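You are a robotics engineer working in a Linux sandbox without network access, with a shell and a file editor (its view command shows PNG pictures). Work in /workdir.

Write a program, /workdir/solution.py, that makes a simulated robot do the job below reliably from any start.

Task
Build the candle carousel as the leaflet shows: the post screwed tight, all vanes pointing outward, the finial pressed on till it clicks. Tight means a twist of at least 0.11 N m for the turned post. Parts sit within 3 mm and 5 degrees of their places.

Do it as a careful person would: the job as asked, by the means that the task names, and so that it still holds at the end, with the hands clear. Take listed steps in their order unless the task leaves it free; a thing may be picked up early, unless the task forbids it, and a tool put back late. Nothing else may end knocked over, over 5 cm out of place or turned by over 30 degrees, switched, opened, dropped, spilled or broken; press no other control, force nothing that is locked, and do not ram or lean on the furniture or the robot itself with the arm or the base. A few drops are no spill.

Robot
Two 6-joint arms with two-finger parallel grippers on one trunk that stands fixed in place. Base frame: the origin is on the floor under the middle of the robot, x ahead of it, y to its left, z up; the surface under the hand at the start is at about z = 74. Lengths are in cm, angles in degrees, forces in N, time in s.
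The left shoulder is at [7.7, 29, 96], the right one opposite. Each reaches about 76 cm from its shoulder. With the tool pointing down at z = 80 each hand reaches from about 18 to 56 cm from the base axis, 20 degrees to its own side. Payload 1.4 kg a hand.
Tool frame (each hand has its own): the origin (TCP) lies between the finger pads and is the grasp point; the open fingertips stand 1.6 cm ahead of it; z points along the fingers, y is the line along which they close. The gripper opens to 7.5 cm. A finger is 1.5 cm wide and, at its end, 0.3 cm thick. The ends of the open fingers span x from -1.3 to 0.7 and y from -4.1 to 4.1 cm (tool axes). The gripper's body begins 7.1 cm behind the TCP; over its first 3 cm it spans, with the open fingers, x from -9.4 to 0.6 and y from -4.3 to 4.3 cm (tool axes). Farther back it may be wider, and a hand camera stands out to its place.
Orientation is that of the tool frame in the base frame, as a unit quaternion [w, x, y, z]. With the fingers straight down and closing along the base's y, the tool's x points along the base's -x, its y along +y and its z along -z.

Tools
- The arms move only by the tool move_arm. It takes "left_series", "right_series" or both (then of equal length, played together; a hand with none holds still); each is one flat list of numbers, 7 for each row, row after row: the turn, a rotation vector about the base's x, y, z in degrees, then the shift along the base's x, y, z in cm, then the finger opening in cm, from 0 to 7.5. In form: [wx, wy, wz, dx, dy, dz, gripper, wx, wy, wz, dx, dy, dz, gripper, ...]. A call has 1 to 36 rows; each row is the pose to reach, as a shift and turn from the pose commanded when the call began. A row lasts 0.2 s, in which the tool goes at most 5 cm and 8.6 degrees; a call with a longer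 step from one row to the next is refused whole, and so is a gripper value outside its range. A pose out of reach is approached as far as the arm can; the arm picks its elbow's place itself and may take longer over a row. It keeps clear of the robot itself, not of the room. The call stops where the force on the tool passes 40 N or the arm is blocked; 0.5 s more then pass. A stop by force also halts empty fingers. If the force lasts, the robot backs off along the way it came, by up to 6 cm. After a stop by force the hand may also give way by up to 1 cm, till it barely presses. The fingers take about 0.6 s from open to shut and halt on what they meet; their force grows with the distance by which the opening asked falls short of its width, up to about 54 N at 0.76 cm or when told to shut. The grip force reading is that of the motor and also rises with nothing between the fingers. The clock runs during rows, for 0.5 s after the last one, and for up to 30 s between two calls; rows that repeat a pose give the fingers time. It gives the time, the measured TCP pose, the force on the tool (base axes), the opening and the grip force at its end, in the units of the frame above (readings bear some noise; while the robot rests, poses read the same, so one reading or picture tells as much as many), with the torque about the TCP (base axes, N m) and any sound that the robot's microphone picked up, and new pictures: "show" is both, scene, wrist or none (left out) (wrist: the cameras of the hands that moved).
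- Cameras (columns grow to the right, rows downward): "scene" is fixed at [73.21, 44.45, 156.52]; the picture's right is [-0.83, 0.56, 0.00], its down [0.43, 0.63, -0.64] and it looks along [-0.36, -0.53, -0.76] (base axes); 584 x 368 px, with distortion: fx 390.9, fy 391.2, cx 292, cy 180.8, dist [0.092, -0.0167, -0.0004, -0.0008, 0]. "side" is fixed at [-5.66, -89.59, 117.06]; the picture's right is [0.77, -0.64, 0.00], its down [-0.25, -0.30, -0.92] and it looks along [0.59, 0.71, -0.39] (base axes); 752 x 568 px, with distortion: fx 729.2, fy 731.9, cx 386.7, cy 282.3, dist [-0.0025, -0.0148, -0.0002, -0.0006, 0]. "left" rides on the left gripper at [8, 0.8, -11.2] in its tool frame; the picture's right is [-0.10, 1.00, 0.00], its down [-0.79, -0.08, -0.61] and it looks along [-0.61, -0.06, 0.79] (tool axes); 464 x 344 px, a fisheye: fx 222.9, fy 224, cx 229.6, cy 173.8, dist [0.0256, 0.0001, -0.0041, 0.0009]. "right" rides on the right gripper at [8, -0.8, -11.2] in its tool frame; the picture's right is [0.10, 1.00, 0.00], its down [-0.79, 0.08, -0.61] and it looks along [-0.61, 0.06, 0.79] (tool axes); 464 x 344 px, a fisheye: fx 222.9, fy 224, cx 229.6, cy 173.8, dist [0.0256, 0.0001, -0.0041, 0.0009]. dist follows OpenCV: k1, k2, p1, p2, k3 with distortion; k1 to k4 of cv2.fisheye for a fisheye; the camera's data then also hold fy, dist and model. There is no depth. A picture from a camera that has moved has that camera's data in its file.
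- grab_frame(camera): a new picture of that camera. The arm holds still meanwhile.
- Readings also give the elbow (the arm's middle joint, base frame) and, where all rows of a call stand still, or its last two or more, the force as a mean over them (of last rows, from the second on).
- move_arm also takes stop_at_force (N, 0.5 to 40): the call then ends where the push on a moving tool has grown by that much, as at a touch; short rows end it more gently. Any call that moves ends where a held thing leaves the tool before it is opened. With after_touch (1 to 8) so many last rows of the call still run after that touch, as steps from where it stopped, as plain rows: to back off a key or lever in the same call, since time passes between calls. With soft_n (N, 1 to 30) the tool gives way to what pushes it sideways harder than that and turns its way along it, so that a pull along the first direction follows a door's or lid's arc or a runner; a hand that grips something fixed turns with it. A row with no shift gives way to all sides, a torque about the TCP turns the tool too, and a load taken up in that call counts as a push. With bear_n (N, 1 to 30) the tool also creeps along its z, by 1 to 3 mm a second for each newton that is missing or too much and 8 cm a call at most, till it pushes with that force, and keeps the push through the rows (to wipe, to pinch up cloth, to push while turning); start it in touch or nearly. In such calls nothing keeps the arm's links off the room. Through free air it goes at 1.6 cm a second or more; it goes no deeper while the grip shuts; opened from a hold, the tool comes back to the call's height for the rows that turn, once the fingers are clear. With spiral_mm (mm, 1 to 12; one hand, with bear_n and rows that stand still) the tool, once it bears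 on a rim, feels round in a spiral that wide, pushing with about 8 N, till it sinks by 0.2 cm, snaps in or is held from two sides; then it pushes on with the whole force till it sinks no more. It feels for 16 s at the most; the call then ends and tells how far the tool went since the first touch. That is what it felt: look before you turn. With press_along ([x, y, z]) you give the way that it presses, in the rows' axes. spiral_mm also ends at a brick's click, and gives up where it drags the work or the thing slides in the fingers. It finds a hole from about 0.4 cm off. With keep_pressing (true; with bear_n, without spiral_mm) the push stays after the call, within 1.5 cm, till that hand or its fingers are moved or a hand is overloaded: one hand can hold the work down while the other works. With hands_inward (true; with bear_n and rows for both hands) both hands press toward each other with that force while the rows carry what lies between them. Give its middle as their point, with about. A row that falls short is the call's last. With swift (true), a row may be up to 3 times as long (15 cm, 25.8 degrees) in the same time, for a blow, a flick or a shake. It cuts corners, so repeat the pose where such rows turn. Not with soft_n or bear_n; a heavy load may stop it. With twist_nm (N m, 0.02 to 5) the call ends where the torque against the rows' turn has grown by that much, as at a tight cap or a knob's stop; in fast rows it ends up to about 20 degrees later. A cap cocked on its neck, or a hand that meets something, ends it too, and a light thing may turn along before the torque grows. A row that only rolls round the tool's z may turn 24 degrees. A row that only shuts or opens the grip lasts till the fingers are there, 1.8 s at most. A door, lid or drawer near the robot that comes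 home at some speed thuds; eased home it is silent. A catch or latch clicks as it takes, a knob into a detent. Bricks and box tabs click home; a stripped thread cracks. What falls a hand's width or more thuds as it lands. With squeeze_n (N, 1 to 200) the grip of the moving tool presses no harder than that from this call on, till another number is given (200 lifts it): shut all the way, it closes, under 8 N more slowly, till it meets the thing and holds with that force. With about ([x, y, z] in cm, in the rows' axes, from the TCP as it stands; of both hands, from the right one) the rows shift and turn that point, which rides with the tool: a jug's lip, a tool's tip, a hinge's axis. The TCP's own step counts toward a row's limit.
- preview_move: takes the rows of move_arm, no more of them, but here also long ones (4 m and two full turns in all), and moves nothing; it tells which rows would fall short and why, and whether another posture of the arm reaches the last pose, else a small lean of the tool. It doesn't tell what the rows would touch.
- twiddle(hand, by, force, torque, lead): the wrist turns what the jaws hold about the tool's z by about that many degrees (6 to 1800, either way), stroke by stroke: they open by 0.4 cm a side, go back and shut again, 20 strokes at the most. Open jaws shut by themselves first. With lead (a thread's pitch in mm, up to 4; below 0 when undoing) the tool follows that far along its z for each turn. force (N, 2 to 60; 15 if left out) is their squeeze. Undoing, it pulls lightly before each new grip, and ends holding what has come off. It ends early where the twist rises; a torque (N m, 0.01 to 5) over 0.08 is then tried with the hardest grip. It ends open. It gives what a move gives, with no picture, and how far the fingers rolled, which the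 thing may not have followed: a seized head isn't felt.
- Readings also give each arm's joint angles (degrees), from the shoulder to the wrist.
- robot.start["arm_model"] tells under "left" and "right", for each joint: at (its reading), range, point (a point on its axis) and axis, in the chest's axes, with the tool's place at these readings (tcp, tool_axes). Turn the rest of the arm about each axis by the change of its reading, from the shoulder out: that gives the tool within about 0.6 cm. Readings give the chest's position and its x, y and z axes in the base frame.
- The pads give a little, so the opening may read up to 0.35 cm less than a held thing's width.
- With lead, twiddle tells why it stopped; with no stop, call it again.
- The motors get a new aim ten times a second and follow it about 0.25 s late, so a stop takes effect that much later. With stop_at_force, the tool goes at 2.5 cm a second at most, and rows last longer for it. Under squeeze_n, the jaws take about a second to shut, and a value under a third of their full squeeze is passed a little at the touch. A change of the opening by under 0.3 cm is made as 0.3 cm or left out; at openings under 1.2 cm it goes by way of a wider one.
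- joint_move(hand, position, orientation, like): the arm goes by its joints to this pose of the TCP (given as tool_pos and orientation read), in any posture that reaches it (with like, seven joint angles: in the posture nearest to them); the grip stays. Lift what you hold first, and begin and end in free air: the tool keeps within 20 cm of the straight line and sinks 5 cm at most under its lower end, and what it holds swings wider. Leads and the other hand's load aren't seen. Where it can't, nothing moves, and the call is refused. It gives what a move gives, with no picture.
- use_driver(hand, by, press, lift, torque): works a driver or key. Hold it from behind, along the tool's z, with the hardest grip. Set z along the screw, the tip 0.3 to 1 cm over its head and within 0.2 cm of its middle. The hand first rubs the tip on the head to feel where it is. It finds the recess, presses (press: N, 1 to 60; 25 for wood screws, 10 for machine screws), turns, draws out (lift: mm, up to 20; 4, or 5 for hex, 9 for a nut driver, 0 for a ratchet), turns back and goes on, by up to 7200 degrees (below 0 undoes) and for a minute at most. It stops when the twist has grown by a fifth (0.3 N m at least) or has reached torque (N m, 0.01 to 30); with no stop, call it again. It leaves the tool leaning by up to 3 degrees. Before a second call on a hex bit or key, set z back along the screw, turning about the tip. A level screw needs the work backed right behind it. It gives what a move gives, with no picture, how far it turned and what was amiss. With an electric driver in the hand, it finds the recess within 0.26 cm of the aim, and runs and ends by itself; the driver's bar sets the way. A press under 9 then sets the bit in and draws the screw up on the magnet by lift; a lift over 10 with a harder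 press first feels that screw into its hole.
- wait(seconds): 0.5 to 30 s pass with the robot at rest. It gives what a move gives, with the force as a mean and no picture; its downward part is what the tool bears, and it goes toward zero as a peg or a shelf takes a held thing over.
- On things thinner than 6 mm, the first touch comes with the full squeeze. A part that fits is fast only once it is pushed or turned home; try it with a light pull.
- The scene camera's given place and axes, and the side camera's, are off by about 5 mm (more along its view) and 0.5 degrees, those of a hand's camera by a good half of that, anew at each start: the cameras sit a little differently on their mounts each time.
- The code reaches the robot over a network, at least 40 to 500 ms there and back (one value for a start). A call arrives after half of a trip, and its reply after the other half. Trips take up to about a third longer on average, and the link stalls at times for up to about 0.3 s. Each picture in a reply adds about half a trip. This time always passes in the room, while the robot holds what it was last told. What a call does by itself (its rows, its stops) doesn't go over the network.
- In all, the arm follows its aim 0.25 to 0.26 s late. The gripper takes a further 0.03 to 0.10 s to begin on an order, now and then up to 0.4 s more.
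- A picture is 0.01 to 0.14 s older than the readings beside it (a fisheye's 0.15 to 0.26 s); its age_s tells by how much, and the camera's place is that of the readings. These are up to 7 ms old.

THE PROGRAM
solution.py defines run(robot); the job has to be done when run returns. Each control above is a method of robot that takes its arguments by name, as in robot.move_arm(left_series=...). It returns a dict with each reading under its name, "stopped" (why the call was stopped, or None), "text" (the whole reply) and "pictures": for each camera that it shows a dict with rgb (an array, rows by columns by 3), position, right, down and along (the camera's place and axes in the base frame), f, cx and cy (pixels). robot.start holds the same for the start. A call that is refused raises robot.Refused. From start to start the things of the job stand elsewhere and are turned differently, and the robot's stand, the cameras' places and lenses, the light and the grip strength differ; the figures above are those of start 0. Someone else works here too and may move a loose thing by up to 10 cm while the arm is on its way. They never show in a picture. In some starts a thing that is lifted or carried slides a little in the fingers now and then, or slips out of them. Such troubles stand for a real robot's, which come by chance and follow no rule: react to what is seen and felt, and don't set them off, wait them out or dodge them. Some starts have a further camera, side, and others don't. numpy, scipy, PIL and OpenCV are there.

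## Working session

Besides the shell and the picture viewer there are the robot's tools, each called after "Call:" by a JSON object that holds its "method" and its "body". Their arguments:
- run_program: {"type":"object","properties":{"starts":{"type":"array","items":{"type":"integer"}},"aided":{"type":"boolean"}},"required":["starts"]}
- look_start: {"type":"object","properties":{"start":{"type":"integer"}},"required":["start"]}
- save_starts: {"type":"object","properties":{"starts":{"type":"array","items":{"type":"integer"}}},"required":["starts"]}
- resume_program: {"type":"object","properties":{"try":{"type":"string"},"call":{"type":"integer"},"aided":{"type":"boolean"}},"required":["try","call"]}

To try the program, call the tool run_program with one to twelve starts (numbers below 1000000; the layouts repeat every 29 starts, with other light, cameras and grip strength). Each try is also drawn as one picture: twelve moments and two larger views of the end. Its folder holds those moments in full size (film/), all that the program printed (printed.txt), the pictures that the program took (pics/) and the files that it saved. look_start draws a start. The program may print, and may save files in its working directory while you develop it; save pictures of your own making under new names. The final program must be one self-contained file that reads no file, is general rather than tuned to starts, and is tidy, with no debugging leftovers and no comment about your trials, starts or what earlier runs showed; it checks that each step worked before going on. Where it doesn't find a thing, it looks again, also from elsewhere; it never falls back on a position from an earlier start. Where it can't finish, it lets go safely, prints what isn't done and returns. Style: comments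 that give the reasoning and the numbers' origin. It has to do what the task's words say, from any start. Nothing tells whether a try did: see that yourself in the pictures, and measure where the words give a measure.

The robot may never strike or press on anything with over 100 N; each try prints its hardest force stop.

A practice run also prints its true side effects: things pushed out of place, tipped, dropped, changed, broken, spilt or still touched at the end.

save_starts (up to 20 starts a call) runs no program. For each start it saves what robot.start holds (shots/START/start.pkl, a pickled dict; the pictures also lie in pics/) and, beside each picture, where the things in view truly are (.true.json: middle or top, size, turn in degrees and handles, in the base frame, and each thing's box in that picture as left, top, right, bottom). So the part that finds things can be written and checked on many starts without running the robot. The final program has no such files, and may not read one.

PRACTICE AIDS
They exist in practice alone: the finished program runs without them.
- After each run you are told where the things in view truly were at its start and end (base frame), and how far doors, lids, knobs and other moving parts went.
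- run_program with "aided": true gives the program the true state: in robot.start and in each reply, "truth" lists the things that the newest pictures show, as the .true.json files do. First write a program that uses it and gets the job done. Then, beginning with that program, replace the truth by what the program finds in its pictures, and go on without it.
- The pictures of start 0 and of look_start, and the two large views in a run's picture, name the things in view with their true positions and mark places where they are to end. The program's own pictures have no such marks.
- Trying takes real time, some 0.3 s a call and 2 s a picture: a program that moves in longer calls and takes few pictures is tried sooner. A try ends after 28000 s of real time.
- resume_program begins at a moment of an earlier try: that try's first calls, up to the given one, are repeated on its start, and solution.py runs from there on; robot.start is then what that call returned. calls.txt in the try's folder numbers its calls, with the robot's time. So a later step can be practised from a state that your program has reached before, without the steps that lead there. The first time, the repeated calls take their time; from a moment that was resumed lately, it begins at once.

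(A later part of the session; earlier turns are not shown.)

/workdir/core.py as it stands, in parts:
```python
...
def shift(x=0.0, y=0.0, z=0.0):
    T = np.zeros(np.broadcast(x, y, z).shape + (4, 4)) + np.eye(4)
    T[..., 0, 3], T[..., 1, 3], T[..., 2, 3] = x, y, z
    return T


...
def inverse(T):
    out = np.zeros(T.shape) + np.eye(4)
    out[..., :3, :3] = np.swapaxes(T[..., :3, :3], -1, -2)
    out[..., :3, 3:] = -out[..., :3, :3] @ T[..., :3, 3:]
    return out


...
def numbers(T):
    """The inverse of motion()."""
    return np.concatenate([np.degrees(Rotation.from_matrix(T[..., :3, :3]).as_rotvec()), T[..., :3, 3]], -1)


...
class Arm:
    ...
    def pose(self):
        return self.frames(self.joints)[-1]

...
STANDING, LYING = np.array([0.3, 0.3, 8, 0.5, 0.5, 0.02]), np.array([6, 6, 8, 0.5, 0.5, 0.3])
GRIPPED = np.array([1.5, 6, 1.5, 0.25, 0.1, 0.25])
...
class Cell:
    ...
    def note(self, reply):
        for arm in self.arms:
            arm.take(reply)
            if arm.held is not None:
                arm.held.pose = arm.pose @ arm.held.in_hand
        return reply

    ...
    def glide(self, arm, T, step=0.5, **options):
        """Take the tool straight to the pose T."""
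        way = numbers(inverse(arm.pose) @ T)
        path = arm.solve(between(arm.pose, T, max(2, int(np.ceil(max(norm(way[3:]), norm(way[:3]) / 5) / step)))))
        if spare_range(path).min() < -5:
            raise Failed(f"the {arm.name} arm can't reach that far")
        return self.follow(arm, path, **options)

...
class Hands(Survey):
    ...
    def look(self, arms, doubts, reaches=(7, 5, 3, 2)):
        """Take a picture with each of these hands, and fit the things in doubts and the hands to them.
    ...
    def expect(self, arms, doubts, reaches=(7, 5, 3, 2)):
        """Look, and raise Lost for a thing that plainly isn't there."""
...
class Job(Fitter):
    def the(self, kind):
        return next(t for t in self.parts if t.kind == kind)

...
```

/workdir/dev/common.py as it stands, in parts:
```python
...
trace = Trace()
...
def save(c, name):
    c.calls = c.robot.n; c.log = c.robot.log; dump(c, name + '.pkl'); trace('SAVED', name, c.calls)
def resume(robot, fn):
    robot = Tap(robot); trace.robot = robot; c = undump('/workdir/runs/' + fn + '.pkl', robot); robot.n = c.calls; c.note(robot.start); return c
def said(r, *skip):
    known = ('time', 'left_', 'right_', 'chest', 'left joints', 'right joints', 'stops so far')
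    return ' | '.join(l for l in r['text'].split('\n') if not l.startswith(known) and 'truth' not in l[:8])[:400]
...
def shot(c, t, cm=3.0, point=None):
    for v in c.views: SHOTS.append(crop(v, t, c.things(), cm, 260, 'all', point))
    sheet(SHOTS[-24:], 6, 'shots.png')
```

```bash
cd /workdir && cat src/60_cell.py src/70_survey.py
```

```text
# ---------------------------------------------------------------------------------------------
# The work cell: moving the arms among the things, and taking pictures of them.
# ---------------------------------------------------------------------------------------------

SWEEP = np.array([0.75, 0.7, 0.6, 0.42, 0.3, 0.2])  # cm that the hand sweeps for each joint's degree
REST = np.array([-8.0, -5, 95, 72, 90, 0])          # joints with the hand raised, out to its own side
BERTH = 1.3                                         # cm kept from everything on the way


class Cell:
    def __init__(self, robot):
        self.robot = robot
        self.arms = [Arm(name, robot.start) for name in SIDES]
        self.bench, self.parts = None, []
        self.clutter = Solids.around()      # what was seen but is none of the parts
        self.random = np.random.default_rng(0)
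        self.lens = View(robot.start["pictures"]["left"], *self.arms)

    def other(self, arm):
        return self.arms[arm is self.arms[0]]

    def things(self):
        return [self.bench] + self.parts

    def obstacles(self, arm=None, but=()):
        """All that the arm could touch, the other arm included, less the things named."""
        solids = [TRUNK, self.clutter] + [t.solids() for t in self.parts if t not in but and not (arm and arm.held is t)]
        if self.bench is None:      # till the bench is found, keep high and near
            solids.append(Solids.around(box((15, 100), (-90, 90), (70, 85)), box((56, 100), (-90, 90), (70, 104)),
                                        box((0, 100), (50, 90), (70, 160))))
        else:
            solids += [FURNITURE.at(self.bench.pose)] + [self.bench.solids()] * (self.bench not in but)
        return Solids.join(solids + ([self.other(arm).solids()] if arm else []))

    @staticmethod
    def load(arm):
        return None if arm.held is None else carried(arm.held.in_hand, arm.held.shape.skin)

    @staticmethod
    def room(arm, joints, scene, gap=None, load=None):
        """How far the arm, at each of these joint angles, stays from the scene, the bench top and itself."""
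        balls = arm.spheres(joints, gap, load)
        F = arm.frames(joints)
        hand = moved(F[-1], np.array([(8, 0, -11.2), (0, 0, 0), (-4.4, 0, -7)]))
        upper, fore = moved(inverse(F[1]), hand), moved(inverse(F[2]), hand)
        to_upper = norm(upper - np.clip(upper, 0, [0, 0, UPPER_ARM])).min(-1) - 10
        to_fore = norm(fore - np.clip(fore, [0, 0, FOREARM[2]], FOREARM)).min(-1) - 7
        return np.min([scene.clearance(balls), (balls[..., 2] - balls[..., 3]).min(-1) - TABLE, to_upper, to_fore], 0)

    # ----- moving -----

    def note(self, reply):
        for arm in self.arms:
            arm.take(reply)
            if arm.held is not None:
                arm.held.pose = arm.pose @ arm.held.in_hand
        return reply

    def send(self, arm, aims, **options):
        """Play these aims. A stop by force, by a block or by a slip leaves the aim where the arm is."""
        aims = arm.rows(aims)
        for at in range(0, len(aims), ROWS):
            reply = self.note(self.robot.move_arm(**arm.series(aims[at:at + ROWS]), **options))
            arm.aim = aims[at:at + ROWS][-1]
            if reply["stopped"]:
                arm.aim, arm.astray = arm.read.copy(), True
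                raise Failed(f"the {arm.name} arm was stopped: {reply['stopped']}")
        return reply

    def follow(self, arm, path, learn=True, **options):
        """Go through these true joint angles, one for each row."""
        before = arm.joints
        aims, way, run = arm.aims_for(path)
        reply = self.send(arm, np.vstack([aims, aims[-1]]), **options)
        # The gears' play is taken up in the way that a joint last truly moved.
        arm.play = np.where(run > 0.8, way, np.clip(arm.play + (arm.joints - before) / 0.12, -1, 1))
        miss = path[-1] - arm.joints
        if learn:       # friction and sag change with the posture, so the leads are kept up to date
            miss = np.clip(miss, -0.6, 0.6) * (run > 0.8)
            arm.lead += miss * np.where(np.array([[-1], [1]]) == way, 0.4, 0.15)
        self.note(reply)
        return reply

    def glide(self, arm, T, step=0.5, **options):
        """Take the tool straight to the pose T."""
        way = numbers(inverse(arm.pose) @ T)
        path = arm.solve(between(arm.pose, T, max(2, int(np.ceil(max(norm(way[3:]), norm(way[:3]) / 5) / step)))))
        if spare_range(path).min() < -5:
            raise Failed(f"the {arm.name} arm can't reach that far")
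        return self.follow(arm, path, **options)

    def trim(self, arm, T, point=np.zeros(3), within=(0.6, 0.6, 1.0, 0.06, 0.06, 0.1), tries=4):
        """Bring a point of the tool to where it is at the tool pose T, within the given turns and
        shifts (base axes). A joint that moves lands about 0.14 degrees off, so each try uses those
        few joints that promise the least error."""
        for attempt in range(tries + 1):
            now = moved(arm.pose, point[None])[0]
            error = np.r_[numbers(T @ inverse(arm.pose))[:3], moved(T, point[None])[0] - now] / within
            if np.abs(error).max() < 1 or attempt == tries:
                return np.abs(error).max()
            points, axes = joint_axes(arm.side, arm.joints)
            J = np.c_[axes, np.radians(np.cross(axes, now - points))].T / np.array(within)[:, None]
            choices = []
            for used in np.stack(grid(*[(False, True)] * 6), -1)[1:]:
                step = np.zeros(6)
                step[used] = np.linalg.lstsq(J[:, used], error, rcond=None)[0]
                stuck = np.maximum(0.25 - np.abs(step), 0)      # a short step may not break away at all
                choices.append((norm(error - J @ step) ** 2 + (used * (0.14 ** 2 + stuck ** 2) * (J * J).sum(0)).sum(), step))
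            step = min(choices, key=lambda choice: choice[0])[1]
            self.follow(arm, arm.joints + np.outer([0.1, 0.55, 1], step), learn=False)

    def route(self, arm, goal, scene):
        """Joint angles, row by row, on a free way to the goal; None if there is none."""
        start, load = arm.joints, self.load(arm)
        ends = np.array([start, goal])
        end_room = self.room(arm, ends, scene, load=load) - 0.1

        def leg(a, b):
            q = a + np.linspace(0, 1, int(np.abs(b - a) @ SWEEP / 1.5) + 2)[:, None] * (b - a)
            room = self.room(arm, q, scene, load=load)
            need = np.minimum((end_room + 0.12 * np.abs(q[:, None] - ends) @ SWEEP).min(1), BERTH)
            return (q, room) if (room >= need).all() else None

        T = arm.frames(ends)[-1]
        vias = [arm.solve(shift(z=z) @ T @ shift(z=-back)) for z, back in ((4, 0), (9, 0), (15, 0), (0, 5), (6, 7))]
        vias += [ends - [0, lift, 0, 0, 0, 0] for lift in (10, 22, 35)]
        nodes, legs = ends, {}
        for extra in (np.zeros((0, 6)), np.vstack(vias + [REST]), 60, 150):
            if np.isscalar(extra):
                extra = np.vstack(vias)[self.random.integers(2 * len(vias), size=extra)] + self.random.normal(0, 16, (extra, 6))
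            extra = extra[spare_range(extra) > 0]
            if len(extra):
                nodes = np.vstack([nodes, extra[self.room(arm, extra, scene, load=load) > BERTH]])
            cost = cdist(nodes * SWEEP, nodes * SWEEP) + 3
            for _ in range(40):
                for pair in (pair for pair, found in legs.items() if found is None):
                    cost[pair] = 0
                came_from, chain = dijkstra(cost, indices=0, return_predecessors=True)[1], [1]
                while chain[0] > 0:
                    chain.insert(0, came_from[chain[0]])
                if chain[0] < 0:
                    break
                for pair in zip(chain, chain[1:]):
                    if pair not in legs:
                        legs[pair] = leg(*nodes[list(pair)])
                    if legs[pair] is None:
                        break
                else:
                    return self.paced(*(np.concatenate([legs[p][k] for p in zip(chain, chain[1:])]) for k in (0, 1)), load)
        return None

    @staticmethod
    def paced(q, room, load):
        """Rows along a way: the lagging joints cut corners, so they are short where room is scarce."""
        gone = np.r_[0, np.cumsum(np.abs(np.diff(q, axis=0)) @ SWEEP + 1e-9)]
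        stride = np.minimum(0.8 + 2.0 * np.maximum(ndimage.minimum_filter1d(room, 7), 0), 7 if load is None else 5)
        stride = np.minimum(stride, np.minimum(2 + gone, 0.8 + 0.6 * (gone[-1] - gone)))
        rows = np.r_[0, np.cumsum(np.diff(gone) / stride[1:])]
        at = np.linspace(0, rows[-1], int(rows[-1]) + 2)[1:]
        return np.stack([np.interp(at, rows, angles) for angles in q.T], -1)

    def travel(self, arm, goal, but=()):
        """Go to these joint angles by a free way. Tells whether there was one."""
        path = self.route(arm, goal, self.obstacles(arm, but))
        if path is None:
            return False
        self.follow(arm, path)
        if np.abs(arm.joints - goal) @ SWEEP > 6:
            arm.astray = True
            raise Failed(f"the {arm.name} arm fell short of its goal")
        return True

    def rest(self, arm):
        if np.abs(arm.joints - REST) @ SWEEP > 5 and not self.travel(arm, REST):
            raise Failed(f"the {arm.name} arm has no free way back")

    # ----- looking -----

    def snap(self, arm):
        picture = self.robot.grab_frame(camera=arm.name)["pictures"][arm.name]
        return View(picture, arm, self.other(arm))

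    def in_sight(self, cameras, points):
        """For camera poses and points: whether each lies in the part of the picture that the hand
        leaves free, and what the look tells of its place, as an information matrix."""
        P = moved(inverse(cameras), points)
        uv = self.lens.project(P)
        across, down = np.moveaxis((uv - self.lens.centre) / self.lens.focal, -1, 0)
        free = self.lens.framed(P, uv) & ((down < -0.15) | (np.abs(across) > 0.62 + 0.7 * down))
        ray = points - cameras[:, None, :3, 3]
        tells = (np.eye(3) - unit(ray)[..., None] * unit(ray)[..., None, :]) / (norm(ray)[..., None, None] / 20) ** 2
        return free, tells * free[..., None, None]

    def viewpoint(self, arm, points, known, distance, unhidden=None, shun=()):
        """Move the arm's camera to where it adds most to what is known of the points.

        known holds an information matrix for each point and is brought up to date. With unhidden,
        solids, a point counts only where these leave it in sight. The solids in shun are kept clear of."""
        count, draw = 4000, self.random.uniform
        targets = points[self.random.integers(len(points), size=count)]
        away = turn(Z, draw(0, 360, count)) @ turn(Y, draw(5, 78, count))
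        cameras = (shift(*targets.T) @ away @ shift(z=draw(*distance, count)) @ turn(X, 180) @ turn(Z, draw(0, 360, count))
                   @ turn(X, -draw(12, 32, count)) @ turn(Y, draw(-22, 22, count)))
        joints = arm.solve(cameras @ inverse(arm.camera))
        good = np.flatnonzero(spare_range(joints) > 0)[:400]
        scene = Solids.join([self.obstacles(arm), *shun])
        good = good[self.room(arm, joints[good], scene, load=self.load(arm)) > 2.5] if len(good) else good
        if not len(good):
            return False
        tells = self.in_sight(cameras[good], points)[1]
        if unhidden is not None:
            tells *= np.array([~unhidden.hide(points, eye) for eye in cameras[good, :3, 3]])[..., None, None]
        floor = known + 0.02 * np.eye(3)
        gain = (np.linalg.slogdet(floor + tells)[1] - np.linalg.slogdet(floor)[1]).sum(1)
        worth = gain * (1 - 0.0012 * np.abs(joints[good] - arm.joints) @ SWEEP)
        for k in np.argsort(-worth)[:5]:
            if gain[k] > 0 and self.travel(arm, joints[good[k]]):
                known += tells[k]
                return True
        return False


# ---------------------------------------------------------------------------------------------
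# The survey: find the bench, calibrate the arms on it, then find the parts.
# ---------------------------------------------------------------------------------------------

def find_bench(views):
    """The bench's pose to a cm or two, from its racks against the mat, in uncalibrated pictures."""
    xs, ys = np.arange(5, 80, 0.5), np.arange(-80, 80, 0.5)
    px, py = np.meshgrid(np.arange(-3, 26, 0.5), np.arange(-48, 48, 0.5), indexing="ij")
    outside = np.min([np.maximum(np.abs(px - T[0, 3]) - half_x, np.abs(py - T[1, 3]) - half_y)
                      for T, half_x, half_y, _ in RACKS], 0)
    wood, mat = (outside < 0) | (px < -1), ((outside > 1) & (outside < 4)) | ((px > 1.5) & (px < 4))
    pattern = (wood / wood.sum() - mat / mat.sum()).astype(np.float32)
    total = 0
    for view in views:
        rgb, seen = view.colours(box(xs, ys, (TABLE + 1,)))
        plan = (seen * np.where(is_mat(rgb), -1, 1)).reshape(len(xs), len(ys)).astype(np.float32)
        total = total + cv2.dilate(cv2.matchTemplate(plan, pattern, cv2.TM_CCORR), np.ones((5, 5)))
    i, j = np.unravel_index(np.argmax(cv2.GaussianBlur(total, (0, 0), 2)), total.shape)
    return shift(xs[i] - px[0, 0], ys[j] - py[0, 0], TABLE)


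def swing_onto(view, bench):
    """Turn an uncalibrated camera, by up to 8 degrees each way, till the racks' outline has mat outside it."""
    P, uv, normal, outer = view.outline(bench, bench.solids())
    if outer.sum() < 20:
        return
    P, normal = P[outer], normal[outer]
    # The bench's front edge is the one outline that has its mat on the inside.
    sign = np.where(moved(inverse(bench.pose) @ view.pose, P)[:, 0] < 1, -1, 1)
    across = 4 * unit(view.slopes(P, normal)) * (sign * norm(P) / view.focal[0])[:, None]
    mat = cv2.GaussianBlur(is_mat(view.image.astype(np.float32)).astype(np.float32), (0, 0), 2)
    turns = np.stack(grid(np.arange(-7, 7.1), np.arange(-7, 7.1), np.arange(-8, 8.1, 2), 0, 0, 0), -1)
    sides = []
    for side in (P + across, P - across):
        uv = view.project(moved(motion(-turns), side[::2])).astype(np.float32)
        sides.append(cv2.remap(mat, uv[..., 0], uv[..., 1], cv2.INTER_NEAREST, borderMode=cv2.BORDER_REPLICATE))
    view.slip = turns[np.argmax((sides[0] - sides[1]).mean(1) - 0.001 * (turns ** 2).sum(1))]
    view.place()


class Survey(Cell):
    def calibrate(self, reaches, camera_doubt=CAMERA_DOUBT):
        doubts = {self.bench: np.array([1e-3, 1e-3, 0.5, 3, 3, 1e-3])}
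        doubts.update({t: t.doubt for t in self.parts})
        adjust(self.views, doubts, self.things(), reaches, beliefs=self.beliefs, camera_doubt=camera_doubt)

    def sweep(self, points, known, count, distance):
        for _ in range(count):
            for arm in self.arms:
                arm.fix = np.eye(4)
                if arm.held is None and self.viewpoint(arm, points, known, distance):
                    self.views.append(self.snap(arm))

    def lock_on(self):
        """Find the bench and calibrate both arms on its racks."""
        for arm in self.arms:
            self.rest(arm)
        self.views = []
        points = box(np.arange(30, 56, 6), np.arange(-54, 55, 6), (TABLE,))
        known = np.zeros((len(points), 3, 3))
        for _ in range(3):
            self.bench = None
            self.sweep(points, known, 4, (24, 32))
            self.beliefs = {arm: seat_from_fingers([v for v in self.views if v.arm is arm]) for arm in self.arms}
            for view in self.views:
                view.arm.errors, view.slip = self.beliefs[view.arm][0].copy(), np.zeros(6)
                view.place()
            self.bench = Thing("bench", find_bench(self.views))
            for view in self.views:
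                swing_onto(view, self.bench)
            for turn_doubt, reach in ((3, 8), (1.5, 6), (0.8, 5), (0.4, 4)):
                self.calibrate([reach] * 2, CAMERA_DOUBT * turn_doubt / CAMERA_DOUBT[0])
            for view in self.views:     # one that locked on wrongly starts afresh from the common fit
                view.slip = np.zeros(6)
            self.calibrate([8, 5, 3, 2])
            shares = [support([v for v in self.views if v.arm is arm], self.bench, self.bench.solids())[0] for arm in self.arms]
            if min(shares) > 0.45:
                return
        raise Failed("the bench with its racks was not found")

    def bench_points(self, spacing, z=1.0):
        """Points over the bench that an arm can reach."""
        points = moved(self.bench.pose, box(np.arange(0, 58, spacing), np.arange(-63, 64, spacing), (z,)))
        near = cdist(points[:, :2], [(6, 30), (6, -30)]).min(1) < 76
        return points[near & (FURNITURE.at(self.bench.pose).clearance(spheres(points)[:, None]) > 0)]

    def missing(self):
        return [kind for kind, count in COUNTS.items() if sum(t.kind == kind for t in self.parts) < count]

    def search(self, centre=None, radius=14):
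        """Look for the missing parts round a place, or all over the bench."""
        low, high = self.bench.pose[:2, 3] + (-9, -BENCH_HALF_WIDTH), self.bench.pose[:2, 3] + (55, BENCH_HALF_WIDTH)
        points = self.bench_points(6 if centre is None else 3)
        if centre is not None:
            low, high = np.maximum(low, centre[:2] - radius - 6), np.minimum(high, centre[:2] + radius + 6)
            points = points[np.argsort(norm(points[:, :2] - centre[:2]))[:int(radius ** 2 / 3)]]
        # Till they are found, the whole layer that they may fill is kept clear of.
        height = 8.5 if "taper" in self.missing() else 5.5
        self.clutter = Solids.around(box(*zip(low, high), (TABLE, TABLE + height)))
        known = np.zeros((len(points), 3, 3))
        if self.parts:
            self.views = []
        else:
            known = self.in_sight(np.array([view.pose for view in self.views]), points)[1].sum(0)
        self.sweep(points, known, (7 if centre is None else 4), (20, 30) if centre is None else (16, 26))
        self.clutter = Solids.around()
        if self.parts:
            for view in self.views:
                adjust([view], {}, self.things(), [5, 3, 2], self.things())
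        else:
            self.calibrate([8, 5, 3, 2])
        found, rest = find_parts(self.views, self.bench, [t for t in self.parts if t.in_hand is None], low, high)
        self.parts += found
        return rest

    def recover(self, centre=None):
        """Find whatever is missing: near where it was, then anywhere, then at what is left unexplained."""
        for attempt in range(5):
            if not self.missing():
                return
            rest = self.search(centre)
            centre = rest[self.random.integers(len(rest))] if centre is None and len(rest) else None
        if self.missing():
            raise Failed("not found: " + ", ".join(self.missing()))

    def survey(self):
        self.lock_on()
        self.search()
        self.calibrate([5, 3, 2])       # once more, now with the parts as marks too
        self.recover()
```

```bash
cd /workdir && cat src/75_grasps.py src/80_hands.py src/85_fit.py src/90_job.py
```

```text
# ---------------------------------------------------------------------------------------------
# Ways to hold each part: tool poses in the part's frame.
# ---------------------------------------------------------------------------------------------

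FINGERTIP = FINGER[0][0]
ROUND = turn(Z, np.arange(0, 360, 15))


class Grasps:
    """For each grasp: the tool's pose, the width between the pads, how much wider the fingers open
    for it, what speaks against it, and whether the part can be fitted in it or only moved."""

    def __init__(self, rows, squeeze, turns=ROUND):
        self.poses, self.width, self.slack, self.cost, self.fits = (np.array(column) for column in zip(*rows))
        self.squeeze, self.turns = squeeze, turns
        self.opening = self.width + self.slack


def pinch(point, closing, approach, past):
    """The tool's pose with its fingertips so far past a point."""
    return frame(np.cross(closing, approach), approach, np.array(point, float)) @ shift(z=past - FINGERTIP)


def on_axis(pitch, past, height=0.0, floor=None):
    """A grasp of something round, leaning from its axis; with a floor, just above that."""
    T = pinch(height * UP, np.eye(3)[Y], turn(Y, pitch)[:3, :3] @ -UP, past)
    if floor is None:
        return T
    tips = moved(T, FINGER_POINTS[:, :3])
    return shift(z=floor - tips[np.abs(tips[:, 0]) < 4.2, 2].min()) @ T


def vane_grasps():
    """Its block is held by either pair of sides. Lying, it offers only the pair across the blade's
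    root, where the fingertips must stop at the blade. To move it, its ends, peg or blade will do."""
    rows, shape = [], SHAPES["vane"]
    face = box((0,), np.linspace(-0.55, 0.55, 8), np.linspace(0.05, 1.67, 12))
    blade = Solids.around(shape.clouds[2])
    for sign in (1, -1):
        closing = sign * np.eye(3)
        for pitch in range(-45, 46, 15):
            T = pinch((-0.1, 0, 1.05), closing[Y], turn(Y, pitch)[:3, :3] @ -UP, 0.45)
            if blade.clearance(carried(T, hand_spheres(1.2))) > 0:
                rows.append((T, 1.18, 1.2, 0.002 * abs(pitch), True))
        for lean in range(10, 81, 10):
            tries = []
            for across, past in zip(*grid(np.arange(-0.6, 0.7, 0.1), np.arange(-0.9, 0.5, 0.05))):
                T = pinch((0, 0, 0.83), closing[X], turn(X, lean)[:3, :3] @ -UP, past) @ shift(x=across)
                x, _, z = moved(inverse(T), face).T
                covered = (z < FINGERTIP) & (x < FINGER_FRONT) & (x > -0.7 - 0.85 * (FINGERTIP - z))
                if hand_solids(2.0).clearance(carried(inverse(T), spheres(BLADE_ROOT))) > 0.1:
                    tries.append((covered.mean(), T))
            covered, T = max(tries, key=lambda pair: pair[0])
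            rows.append((T, 1.38, 1.1, 1.5 - 3 * covered, True))
        for lean in range(0, 360, 15):
            T = pinch((0, 0, 0.15), closing[Z], turn(Z, lean)[:3, :3] @ np.eye(3)[Y], 0.25)
            rows.append((T, 3.15, 1.6, 0.6, False))
        for lean in range(0, 360, 20):
            T = BLADE @ pinch((5.2, 0, 0), closing[Z], turn(Z, lean)[:3, :3] @ np.eye(3)[Y], 0.3)
            if np.cos(np.radians(lean + 90)) < 0.8:
                rows.append((T, 0.2, 1.4, 1.2, False))
    return Grasps(rows, 30, np.eye(4)[None])


BLADE_ROOT = moved(BLADE, box((1.05, 1.2), np.linspace(-0.75, 0.75, 9), (-0.1, 0.1)))
PITCHES = (0, 12, -12, 24, -24, 34, -34, 43, -43, 50, -50, 56, -56)
STEEP = tuple(sign * pitch for pitch in range(30, 151, 10) for sign in (1, -1))
GRASPS = {
    "base": Grasps([(on_axis(p, 0.5, floor=BASE_TOP + 0.15), 0.46, 1.8, abs(p) / 60, True) for p in PITCHES], 200),
    "hub": Grasps([(on_axis(p, 0.9, floor=HUB_TOP + 0.25), 2.38, 1.8, abs(p) / 90, True) for p in PITCHES], 35),
    "socket": Grasps([(on_axis(p, 0.9, floor=1.55), 1.78, 1.6, abs(p) / 90, True) for p in PITCHES]
                     + [(on_axis(p, 0.5, 2.5), 1.78, 1.6, 1.5, abs(p) < 75) for p in STEEP if 55 < abs(p) < 95], 35),
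    "taper": Grasps([(on_axis(p, 1.3, 4.2), 1.36, 1.6, abs(p) / 90, True) for p in PITCHES]
                    + [(on_axis(p, 0.3, 4.0), 1.36, 1.6, 1.5, abs(p) < 75) for p in STEEP], 25),
    # The post is screwed on from above, with the palm just clear of its pin.
    "post": Grasps([(on_axis(0, FINGERTIP, 11.5), 2.6, 1.6, 0, True)]
                   + [(on_axis(p, 0.8, h), 2.62, 1.8, abs(h - 7) / 8, False) for p in STEEP for h in (6, 8, 10)], 200),
    "finial": Grasps([(on_axis(p, 0.6, 1.2), 2.24, 1.6, abs(p) / 90, abs(p) < 65) for p in (0, 15, -15) + STEEP], 200),
    "vane": vane_grasps(),
}


# ---------------------------------------------------------------------------------------------
# Handling: choosing grasps, picking parts up and putting them down.
# ---------------------------------------------------------------------------------------------

BACK_OFF, LIFT = 3.5, 3.0       # cm from which a hand comes to a part, and a part to its place
HOP = 2.5                       # what speaks against putting a part down on the way (see rate)


class Lost(Failed):
    """A part is not where it was thought to be."""

    def __init__(self, part):
        super().__init__(f"the {part.kind} is not where it was")
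        self.part = part


class Hands(Survey):
    site = None     # where the carousel is built

    # ----- planning -----

    def rate(self, arm, poses, grasps, which, scene, rise=LIFT):
        """What speaks against holding a part at each of its poses (..., 4, 4) in each of the grasps:
        joints near their ends and little room. Infinite where the hand can't get there and away."""
        tools = poses[..., None, :, :] @ grasps.poses[which]
        shape, tools = tools.shape[:-2], tools.reshape(-1, 4, 4)
        opening = np.broadcast_to(grasps.opening[which], shape).ravel()
        cost, k = np.zeros(len(tools)), np.arange(len(tools))
        for way, least in ((lambda T: T, 0.08), (lambda T: T @ shift(z=-BACK_OFF), 0.4), (lambda T: shift(z=rise) @ T, 0.2)):
            joints = arm.solve(way(tools[k]))
            spare = spare_range(joints)
            k, joints, spare = k[spare > 0], joints[spare > 0], spare[spare > 0]
            room = self.room(arm, joints, scene, opening[k]) if len(k) else spare
            cost[k] += 1.5 / (spare + 2) + 0.1 / np.maximum(room, least)
            k = k[room > least]
        out = np.full(len(tools), np.inf)
        out[k] = cost[k]
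        return out.reshape(shape)

    def rests(self, part, scene):
        """Poses in which the part could be put down, each in all the turns that look the same."""
        ways = [ROUND] if part.kind in ("hub", "socket", "post", "finial") else []
        if part.kind in LIES:
            flips = turn(Z, np.zeros(2) if part.kind == "vane" else np.array([0, 180]))
            ways += [yaw @ LIES[part.kind] @ flips for yaw in turn(Z, np.arange(0, 360, 20))]
        points = self.bench_points(1.5, 0.0)
        local = moved(inverse(self.bench.pose), points)
        free = np.minimum(scene.clearance(spheres(points + UP)[:, None], 12), local[:, 0] + 1.5)
        free = np.minimum(free, norm(points - self.site) - 14)
        out = []
        for way in ways:
            need = 2 + norm((moved(way[0], part.shape.marks - part.shape.middle) - way[0, :3, 3])[:, :2]).max()
            if way is ways[0] or way is ways[-1] or out and len(way) != len(out[-1]):
                spots = []
                for arm in self.arms:
                    reach = norm(points[:, :2] - (6, 30 * arm.side))
                    worth = np.where(free > need, np.minimum(free - need, 2.5) - np.abs(reach - 39) / 4, -np.inf)
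                    for _ in range(3):
                        if worth.max() > -6:
                            spots.append(points[np.argmax(worth)])
                            worth[norm(points - spots[-1]) < 8] = -np.inf
            middle = moved(way[0], part.shape.middle[None])[0] * (1, 1, 0)
            out += [shift(*(spot - middle)) @ way for spot in spots]
        return out

    def choose(self, part, seats, rise, clear_site=False):
        """How to go on with a loose part: the arm, the grasp, the part's pose in the turn that the
        grasp refers to, and where to put it down first (None if it can go straight to a seat)."""
        grasps, scene = GRASPS[part.kind], self.obstacles(but=[part])
        every, fitting = np.arange(len(grasps.cost)), np.flatnonzero(grasps.fits)
        if part.kind not in ("vane", "base", "hub") and part.tilt > 3:     # so that the pads can close level
            part.pose = frame(-UP, part.pose[:3, 2], part.pose[:3, 3])
        here = part.pose @ grasps.turns
        picks = np.array([self.rate(arm, here, grasps, every, scene) for arm in self.arms]) + grasps.cost
        picks += self.random.uniform(0, 1.5 * part.tries, picks.shape)      # after a failure, try another way
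        finish = np.full((2, len(every)), np.inf)
        finish[:, fitting] = [self.rate(arm, seats, grasps, fitting, scene, rise).min(0) for arm in self.arms]
        onward, spot = finish + (np.inf if clear_site else 0), None
        if (picks.min(1) + onward).min() > HOP + 2.5 and part.kind != "base":
            rests = self.rests(part, scene)
            first = np.cumsum([0] + [len(r) for r in rests[:-1]])
            at = np.array([np.minimum.reduceat(self.rate(arm, np.concatenate(rests), grasps, every, scene), first)
                           for arm in self.arms])
            later = finish if np.isfinite(finish).any() else np.where(grasps.fits, 0, np.inf)[None]
            for _ in range(3):      # the least still to come from each rest, over up to three more picks
                rest_cost = (at + grasps.cost + later[:, None]).min((0, 2)) + HOP
                via = at + rest_cost[:, None]
                later = np.minimum(later, via.min(1))
            spot = np.where(via.min(1) < onward, via.argmin(1), -1)
            onward = np.minimum(onward, via.min(1))
        total = picks + onward[:, None]
        if not np.isfinite(total.min()):
            raise Failed(f"no way was found to take the {part.kind}")
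        a, k, g = np.unravel_index(np.argmin(total), total.shape)
        return self.arms[a], g, grasps.turns[k], None if spot is None or spot[a, g] < 0 else rests[spot[a, g]]

    # ----- looking closely -----

    def look(self, arms, doubts, reaches=(7, 5, 3, 2)):
        """Take a picture with each of these hands, and fit the things in doubts and the hands to them.
        Returns for each thing how well the pictures bear it out, or None if they show too little."""
        self.views = [self.snap(arm) for arm in arms]
        marks = [t for t in self.things() if t not in doubts and (t.in_hand is None or any(a.held is t for a in arms))
                 and min(norm(t.middle - v.pose[:3, 3]) for v in self.views) < 30 + t.shape.size]
        adjust(self.views, doubts, self.things(), reaches, marks)
        for view in self.views:
            view.arm.fix = view.pose @ inverse(view.model) @ view.fix
        scene = Solids.join(t.solids() for t in self.things())
        shares = {t: support(self.views, t, scene) for t in doubts}
        return {t: share if count > 12 else None for t, (share, count) in shares.items()}

    def expect(self, arms, doubts, reaches=(7, 5, 3, 2)):
        """Look, and raise Lost for a thing that plainly isn't there."""
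        before = {t: t.pose for t in doubts}
        shares = self.look(arms, doubts, reaches)
        trace("look", [(t.kind, shares[t] and round(shares[t], 2), np.round(t.pose[:3, 3] - before[t][:3, 3], 2)) for t in doubts])
        for t, share in shares.items():
            if share is not None and share < 0.33:
                t.pose = before[t]
                raise Lost(t)
        return shares

    # ----- picking and placing -----

    def set_grip(self, arm, opening, **options):
        arm.grip = float(np.clip(opening, 0, 7.5))
        return self.send(arm, np.array([arm.aim] * 3), **options)

    def reach(self, arm, T, but=()):
        """Bring the tool to a pose by a free way, with the other arm out of it."""
        arm.fix = np.eye(4)
        goal = arm.solve(T)
        if spare_range(goal) < -3:
            raise Failed(f"the {arm.name} arm can't reach that far")
        other = self.other(arm)
        if other.held is None and other.solids().clearance(arm.spheres(goal), 9) < 8:
            self.rest(other)
        if not self.travel(arm, goal, but):
            self.rest(other)
            if not self.travel(arm, goal, but):
                raise Failed(f"the {arm.name} arm has no free way")

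    def pick(self, arm, part, grasp, twist):
        grasps = GRASPS[part.kind]
        hold = twist @ grasps.poses[grasp]
        trace("pick", part.kind, arm.name, grasp, np.round(part.middle, 1), round(angle((part.pose @ hold)[:3, 2], -UP)))
        arm.grip = min(grasps.opening[grasp], arm.gap)
        arm.gap = max(grasps.opening[grasp], arm.gap)
        self.reach(arm, part.pose @ hold @ shift(z=-BACK_OFF))
        self.set_grip(arm, grasps.opening[grasp])
        self.expect([arm], {part: part.doubt / 2})
        self.glide(arm, part.pose @ hold @ shift(z=-1.2))
        self.expect([arm], {part: part.doubt / 4}, (4, 3, 2))
        self.glide(arm, part.pose @ hold, 0.3)
        miss = self.trim(arm, part.pose @ hold, FINGERTIP * UP, (2, 2, 2, 0.13, 0.13, 0.11), 2)
        self.set_grip(arm, 0, squeeze_n=grasps.squeeze)
        self.set_grip(arm, 0)
        trace("closed", round(miss, 1), arm.gap, numbers(inverse(part.pose @ hold) @ arm.pose))
        if not -0.4 < arm.gap - grasps.width[grasp] < 0.25 or arm.gap < 0.08:
            self.let_go(arm, grasps.opening[grasp])
            raise Lost(part)
        # The pads square the part up and centre it; in their plane it stays where it lay.
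        slid = numbers(inverse(arm.pose) @ part.pose @ hold) * (0, 1, 0, 1, 0, 1)
        arm.held, part.in_hand, arm.grasp = part, motion(slid) @ inverse(hold), grasp
        self.glide(arm, shift(z=LIFT) @ arm.pose)
        self.expect([arm], {part: GRIPPED})

    def let_go(self, arm, opening):
        """Open and draw back along the fingers."""
        if arm.held is not None:
            arm.held.in_hand, arm.held = None, None
        self.set_grip(arm, opening)
        for back in (BACK_OFF, 2, 1):
            if spare_range(arm.solve(arm.pose @ shift(z=-back))) > -4:
                return self.glide(arm, arm.pose @ shift(z=-back))

    def best_of(self, arm, poses, rise):
        """That one of the held part's possible poses which suits the arm best, as it now holds it."""
        part, grasps = arm.held, GRASPS[arm.held.kind]
        as_held = Grasps([(inverse(part.in_hand), grasps.width[arm.grasp], grasps.slack[arm.grasp], 0, True)], 0)
        scene = self.obstacles(but=[part])
        cost = self.rate(arm, poses, as_held, [0], scene, rise)[:, 0]
        if not np.isfinite(cost.min()):     # it sits a little otherwise than planned
            joints = arm.solve(poses @ as_held.poses[0])
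            cost = np.where(spare_range(joints) > -3, 0, np.inf)
            cost[cost == 0] = -self.room(arm, joints[cost == 0], scene, as_held.opening[0])
            if cost.min() > 0.15:
                raise Failed(f"the {part.kind} can't be brought to its place as it is held")
        return int(np.argmin(cost))

    def put_down(self, arm, poses):
        part = arm.held
        pose = poses[self.best_of(arm, poses, LIFT)]
        trace("put", part.kind, np.round(pose[:3, 3], 1), round(angle(pose[:3, 2], UP)))
        self.reach(arm, shift(z=LIFT) @ pose @ inverse(part.in_hand))
        self.expect([arm], {part: GRIPPED / 2})
        self.glide(arm, shift(z=0.7) @ pose @ inverse(part.in_hand))
        self.glide(arm, shift(z=-0.1) @ pose @ inverse(part.in_hand), 0.25, learn=False)
        trace("down", numbers(inverse(pose) @ part.pose))
        if part.pose[2, 3] > pose[2, 3] + 0.1:
            self.glide(arm, shift(z=pose[2, 3] - part.pose[2, 3] - 0.1) @ arm.pose, 0.25, learn=False)
        if abs(pose[2, 2]) > 0.99:
            part.pose = frame(part.pose[:3, 0], UP, np.r_[part.pose[:2, 3], TABLE])
        self.let_go(arm, GRASPS[part.kind].opening[arm.grasp])
        self.expect([arm], {part: part.doubt})

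    def fetch(self, part, seats, rise):
        """Get the part into a hand in a grasp that can take it to one of the seats. Returns the arm."""
        for _ in range(5):
            arm, grasp, twist, rest = self.choose(part, seats, rise)
            self.pick(arm, part, grasp, twist)
            if rest is None:
                return arm
            self.put_down(arm, rest)
        raise Failed(f"the {part.kind} could not be turned the right way")


# ---------------------------------------------------------------------------------------------
# Fitting: one hand brings a part over its seat while both cameras watch the gap.
# ---------------------------------------------------------------------------------------------

class Fitter(Hands):
    def watch(self, arm, point, tools):
        """Put the other hand's camera where it best sees round a point, clear of this arm at these tool poses."""
        other, ring = self.other(arm), point + np.vstack([circle(0.9, 0.1, 8), circle(0.9, 0.5, 8, 0.5)])
        swept = [arm.solids(joints, 4.5) for joints in arm.solve(tools) if np.isfinite(joints).all()]
        scene = Solids.join([t.solids() for t in self.things()] + [arm.solids()])
        eye = arm.pose @ arm.camera
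        known = self.in_sight(eye[None], ring)[1][0] * ~scene.hide(ring, eye[:3, 3])[:, None, None]
        other.fix = np.eye(4)
        return [arm, other] if self.viewpoint(other, ring, known, (12, 24), scene, swept) else [arm]

    def line_up(self, arm, eyes, host, seat, height, tip):
        """Hold the part at a height over its seat, its tip (a point of its own) on the seat's axis."""
        part = arm.held
        for attempt in range(4):
            self.expect(eyes, {part: GRIPPED / (2 if attempt == 0 else 4), host: host.doubt / (2 if attempt == 0 else 4)}, (5, 3, 2, 2))
            off = moved(inverse(host.pose @ seat) @ part.pose, tip[None])[0] - tip - height * UP
            trace("off", off, round(angle(part.pose[:3, 2], host.pose[:3, 2]), 1))
            shot(self, part, 3, moved(part.pose, tip[None])[0])
            if np.hypot(*off[:2]) < 0.06 and abs(off[2]) < 0.15 or attempt == 3:
                return off
            goal = host.pose @ seat @ shift(z=height) @ inverse(part.in_hand)
            if norm(off) > 0.5:
                self.glide(arm, goal, 0.3)
            trace("trim", self.trim(arm, goal, moved(part.in_hand, tip[None])[0], (1, 1, 1.5, 0.04, 0.04, 0.1), 3))

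    def present(self, arm, host, seats, entry, tip):
        """Bring the held part to just over where it enters its seat. Returns the seat and the hands that watch."""
        part = arm.held
        seat = seats[self.best_of(arm, host.pose @ seats, entry + 1.3)]
        tools = host.pose @ seat @ shift(z=[entry + 1.3, 0]) @ inverse(part.in_hand)
        self.reach(arm, tools[0])
        eyes = self.watch(arm, moved(host.pose @ seat, tip[None] + entry * UP)[0], np.vstack([tools[1:], tools[1:] @ shift(z=-BACK_OFF)]))
        self.line_up(arm, eyes, host, seat, entry + 0.3, tip)
        return seat, eyes


# ---------------------------------------------------------------------------------------------
# The job, in the leaflet's order.
# ---------------------------------------------------------------------------------------------

class Job(Fitter):
    def the(self, kind):
        return next(t for t in self.parts if t.kind == kind)

    def choose_site(self):
        """Between the racks, where both hands reach and one can stand upright over the post."""
        points = moved(self.bench.pose, box(np.arange(7, 22, 0.5), np.arange(-12, 12, 0.5), (0,)))
        points = points[self.bench.solids().clearance(spheres(points + UP)[:, None], 15) > 10.3]
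        near, far = np.sort(cdist(points[:, :2], [(6, 30), (6, -30)])).T
        overhang = np.maximum(10.5 - moved(inverse(self.bench.pose), points)[:, 0], 0)
        cost = np.maximum(near - 42, 0) + 0.15 * np.abs(far - 44) + 0.3 * overhang + np.maximum(33 - points[:, 0], 0)
        self.site = points[np.argmin(cost)]

    def seats(self, kind):
        """The poses in which the next part of this kind can sit, as the carousel stands or will stand."""
        base = self.the("base").pose if self.the("base").fitted else shift(*self.site)
        return base @ {"base": ROUND, "post": shift(z=BASE_TOP) @ ROUND, "hub": shift(z=15.9) @ ROUND,
                       "socket": (BASE_HOLES[:, None] @ shift(z=-DISH) @ ROUND).reshape(-1, 4, 4),
                       "taper": (BASE_HOLES[:, None] @ shift(z=0.3) @ ROUND).reshape(-1, 4, 4),
                       "vane": shift(z=15.9) @ ROUND @ HUB_HOLES[0], "finial": shift(z=15.9 + HUB_BOSS) @ ROUND}[kind]

    def clear_site(self):
        for part in self.parts:
            if part.kind not in ("base", "taper") and norm((moved(part.pose, part.shape.marks) - self.site)[:, :2]).min() < 12:
                arm, grasp, twist, rest = self.choose(part, self.seats(part.kind), LIFT, clear_site=True)
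                self.pick(arm, part, grasp, twist)
                self.put_down(arm, rest)

    def move_base(self):
        base = self.the("base")
        self.put_down(self.fetch(base, self.seats("base"), LIFT), self.seats("base"))
        base.fitted = True
```

```bash
cd /workdir && cat dev/common.py dev/a1.py dev/a2.py build.sh
```

```text
import pickle, time, sys, os
np.set_printoptions(precision=2, suppress=True, linewidth=170)
class Tap:
    def __init__(s, robot): s.r, s.start, s.n, s.Refused, s.log, s.truth = robot, robot.start, 0, robot.Refused, [], robot.start.get('truth')
    def __getattr__(s, k):
        f = getattr(s.r, k)
        def g(**kw):
            r = f(**kw); s.n += 1; s.truth = r.get('truth') or s.truth
            s.log.append((s.n, k, kw, {a: b for a, b in r.items() if a not in ('pictures', 'truth')}))
            return r
        return g
class Pk(pickle.Pickler):
    def persistent_id(s, o):
        if isinstance(o, Tap): return 'robot'
        if isinstance(o, Shape): return 'S' + [k for k, v in SHAPES.items() if v is o][0]
        if isinstance(o, type) and o.__name__ in ('Arm', 'View', 'Thing', 'Solids', 'Survey', 'Job', 'Hands', 'Fitter', 'Cell', 'Grasps') : return 'C' + o.__name__
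class Un(pickle.Unpickler):
    robot = None
    def persistent_load(s, k): return s.robot if k == 'robot' else SHAPES[k[1:]] if k[0] == 'S' else globals()[k[1:]]
def dump(o, fn):
    with open(fn, 'wb') as f: Pk(f).dump(o)
def undump(fn, robot=None):
    u = Un(open(fn, 'rb')); u.robot = robot; return u.load()
def overlay(view, things, z=2, col=(0, 255, 0)):
    im = cv2.resize(view.image, None, fx=z, fy=z, interpolation=cv2.INTER_CUBIC); im = (255 * (im / 255.) ** .8).astype(np.uint8)
    scene = Solids.join(t.solids() for t in things)
    for t in things:
        for p in view.outline(t, scene)[1]: cv2.circle(im, (int((p[0] + .5) * z * 16 - 8), int((p[1] + .5) * z * 16 - 8)), 14, col, -1, cv2.LINE_AA, 4)
    return im
def sheet(ims, cols, fn='/workdir/v/a.png'):
    ims = list(ims)
    while len(ims) % cols: ims.append(ims[0] * 0)
    cv2.imwrite(fn, np.vstack([np.hstack(ims[j:j + cols]) for j in range(0, len(ims), cols)])[..., ::-1])
def crop(view, t, things, cm=3.5, size=300, draw=True, point=None):
    P = moved(inverse(view.pose), (t.middle if point is None else point)[None]); u, v = view.project(P)[0]; h = cm * view.focal[0] / norm(P[0]); z = size / (2 * h)
    M = np.array([[z, 0, size / 2 - z * u], [0, z, size / 2 - z * v]]); im = cv2.warpAffine(view.image, M, (size, size), flags=cv2.INTER_CUBIC)
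    im = (255 * (im / 255.) ** .75).astype(np.uint8); scene = Solids.join(o.solids() for o in things)
    for o in (things if draw == 'all' else [t] if draw else []):
        for p in view.outline(o, scene)[1]:
            q = M @ np.r_[p, 1]
            if 0 <= q[0] < size and 0 <= q[1] < size: cv2.circle(im, (int(q[0] * 16), int(q[1] * 16)), 16, (0, 255, 0), -1, cv2.LINE_AA, 4)
    return im

T0 = time.time()
class Trace:
    robot = None; f = None
    def __call__(s, *a):
        line = ' '.join(str(x) for x in a).replace('array', '').replace('np.float64', '')
        if s.robot is None: return print(line)
        s.f = s.f or open('trace.txt', 'w')
        s.f.write(f'[{s.robot.n} {time.time() - T0:.0f}s] {line}\n'); s.f.flush()
trace = Trace()
View.fix = np.eye(4)

def save(c, name):
    c.calls = c.robot.n; c.log = c.robot.log; dump(c, name + '.pkl'); trace('SAVED', name, c.calls)
def resume(robot, fn):
    robot = Tap(robot); trace.robot = robot; c = undump('/workdir/runs/' + fn + '.pkl', robot); robot.n = c.calls; c.note(robot.start); return c
def said(r, *skip):
    known = ('time', 'left_', 'right_', 'chest', 'left joints', 'right joints', 'stops so far')
    return ' | '.join(l for l in r['text'].split('\n') if not l.startswith(known) and 'truth' not in l[:8])[:400]
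SHOTS = []
def shot(c, t, cm=3.0, point=None):
    for v in c.views: SHOTS.append(crop(v, t, c.things(), cm, 260, 'all', point))
    sheet(SHOTS[-24:], 6, 'shots.png')
def save(c, name):
    c.calls = c.robot.n + getattr(c, 'base_calls', 0); c.log = c.robot.log; dump(c, name + '.pkl'); trace('SAVED', name, c.calls)
def run(robot):
    robot=Tap(robot); trace.robot=robot; c=Job(robot)
    try:
        c.survey(); save(c,'survey'); trace([(t.kind,round(t.share,2)) for t in c.parts])
        c.choose_site(); c.clear_site(); save(c,'cleared')
        c.move_base(); save(c,'base')
        post=c.the('post'); arm=c.fetch(post,c.seats('post'),2.3); save(c,'post')
    except Failed as e: trace('FAILED',e); print('FAILED',e); save(c,'failed')
    print('t',round(time.time()-T0),round(time.process_time()),robot.n)
def run(robot):
    c=resume(robot,'014_start0/post'); robot=c.robot
    try:
        arm=c.arms[0]; post=arm.held; base=c.the('base')
        seat,eyes=c.present(arm,base,shift(z=BASE_TOP)@ROUND,1.3,np.zeros(3)); c.tmp=(seat,eyes); save(c,'over')
        def state(tag,r):
            trace(tag,numbers(inverse(base.pose@seat)@post.pose),r['left_ft_force'],r['left_moment'],said(r))
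        for h in (1.2,0.9,0.6,0.3):
            r=c.glide(arm,base.pose@seat@shift(z=h)@inverse(post.in_hand),0.15,learn=False); state(h,r)
        c.expect(eyes,{post:GRIPPED/3,base:STANDING/3},(5,3,2,2)); state('seen',r); shot(c,post,3,post.pose[:3,3]); save(c,'on')
    except Failed as e: trace('FAILED',e); print('FAILED',e); save(c,'failed')
#!/bin/bash
# usage: build.sh [devfile]  -> core.py (all of src), solution.py (core + devfile)
cd /workdir; cat src/*.py > core.py; cp core.py solution.py
if [ -n "$1" ]; then cat dev/common.py >> solution.py; cat dev/$1.py >> solution.py; fi
python3 -c "import ast;ast.parse(open('solution.py').read())"
cat core.py dev/common.py > lab.py
```

```bash
cd /workdir && cat > dev/a3.py <<'EOF'
def run(robot):
    c=resume(robot,'015_start0/on'); robot=c.robot
    try:
        arm=c.arms[0]; post=arm.held; base=c.the('base'); seat,eyes=c.tmp
        def state(tag,r):
            trace(tag,numbers(inverse(base.pose@seat)@post.pose),r['left_ft_force'],r['left_moment'],r['left_finger_gap'],r['time'],said(r))
        for h in (0.1,-0.2,-0.5):
            r=c.glide(arm,base.pose@seat@shift(z=h)@inverse(post.in_hand),0.15,learn=False); state(h,r)
        c.expect(eyes,{post:GRIPPED/3,base:STANDING/3},(5,3,2,2)); state('seen',r); shot(c,post,3,post.pose[:3,3])
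        b0=base.pose.copy()
        for k in range(4):
            r=robot.twiddle(hand='left',by=360,force=25,torque=0.2,lead=1.0)
            arm.held=None; post.in_hand=None; c.note(r); trace(r['text'])
            c.look(eyes,{post:np.array([1,1,1e-3,.1,.1,.3]),base:STANDING/3},(5,3,2,2)); state('seen',r); shot(c,post,3,post.pose[:3,3]); trace('base turn',numbers(inverse(b0)@base.pose))
        save(c,'tw')
    except Failed as e: trace('FAILED',e); print('FAILED',e); save(c,'failed')
EOF
./build.sh a3
```

```text
(no output)
```

Call:
{"method": "resume_program", "body": {"try": "015_start0", "call": 177, "aided": true}}

```text
start 0: the program ran to its end; ended at 419 s after 17 calls; force stops 0; side effects: none; picture: runs/016_start0/film.png
truly, at the start (base frame, cm): round carousel base middle [52.4, -12.8, 75.5], turned -4.0 degrees; brass candle socket middle [62.7, 5.5, 75.6], turned 167.0 degrees; small red taper middle [45.4, 28.8, 78.0], turned -90.0 degrees; brass candle socket middle [30.1, -2.5, 75.6], turned 57.0 degrees; small red taper middle [45.4, 21.6, 78.0], turned -90.0 degrees; brass candle socket middle [40.7, 13.4, 75.6], turned -101.0 degrees; small red taper middle [45.4, 14.4, 78.0], turned -90.0 degrees; brass candle socket middle [30.1, -10.2, 75.6], turned 79.0 degrees; small red taper middle [45.4, 7.2, 78.0], turned -90.0 degrees; vane hub middle [53.3, -29.1, 76.4], turned -92.0 degrees; wooden vane middle [34.6, -17.0, 75.3], turned 81.0 degrees; wooden vane middle [33.6, -53.1, 75.8], turned -33.0 degrees; wooden vane middle [45.7, -45.8, 75.3], turned 100.0 degrees; wooden vane middle [29.6, -32.0, 75.3], turned -76.0 degrees; wooden vane middle [58.4, -42.2, 75.3], turned -62.0 degrees; wooden vane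 middle [54.3, -58.1, 75.3], turned 164.0 degrees
truly, at the end (base frame, cm): round carousel base middle [34.5, -6.2, 75.5], turned -156.0 degrees; brass candle socket middle [62.7, 5.5, 75.6], turned 167.0 degrees; small red taper middle [45.4, 28.8, 78.0], turned -90.0 degrees; brass candle socket middle [43.4, -36.0, 75.7], turned -146.0 degrees; small red taper middle [45.4, 21.6, 78.0], turned -90.0 degrees; brass candle socket middle [40.7, 13.4, 75.6], turned -101.0 degrees; small red taper middle [45.4, 14.4, 78.0], turned -90.0 degrees; brass candle socket middle [43.5, -24.1, 75.7], turned -55.0 degrees; small red taper middle [45.4, 7.2, 78.0], turned -90.0 degrees; vane hub middle [53.3, -29.1, 76.4], turned -92.0 degrees; wooden vane middle [42.1, -66.3, 75.3], turned -39.0 degrees; wooden vane middle [33.6, -53.1, 75.8], turned -33.0 degrees; wooden vane middle [45.7, -45.8, 75.3], turned 100.0 degrees; wooden vane middle [29.6, -32.0, 75.3], turned -76.0 degrees; wooden vane middle [58.4, -42.2, 75.3], turned -62.0 degrees; wooden vane middle [54.3, -58.1, 75.3], turned 164.0 degrees
```

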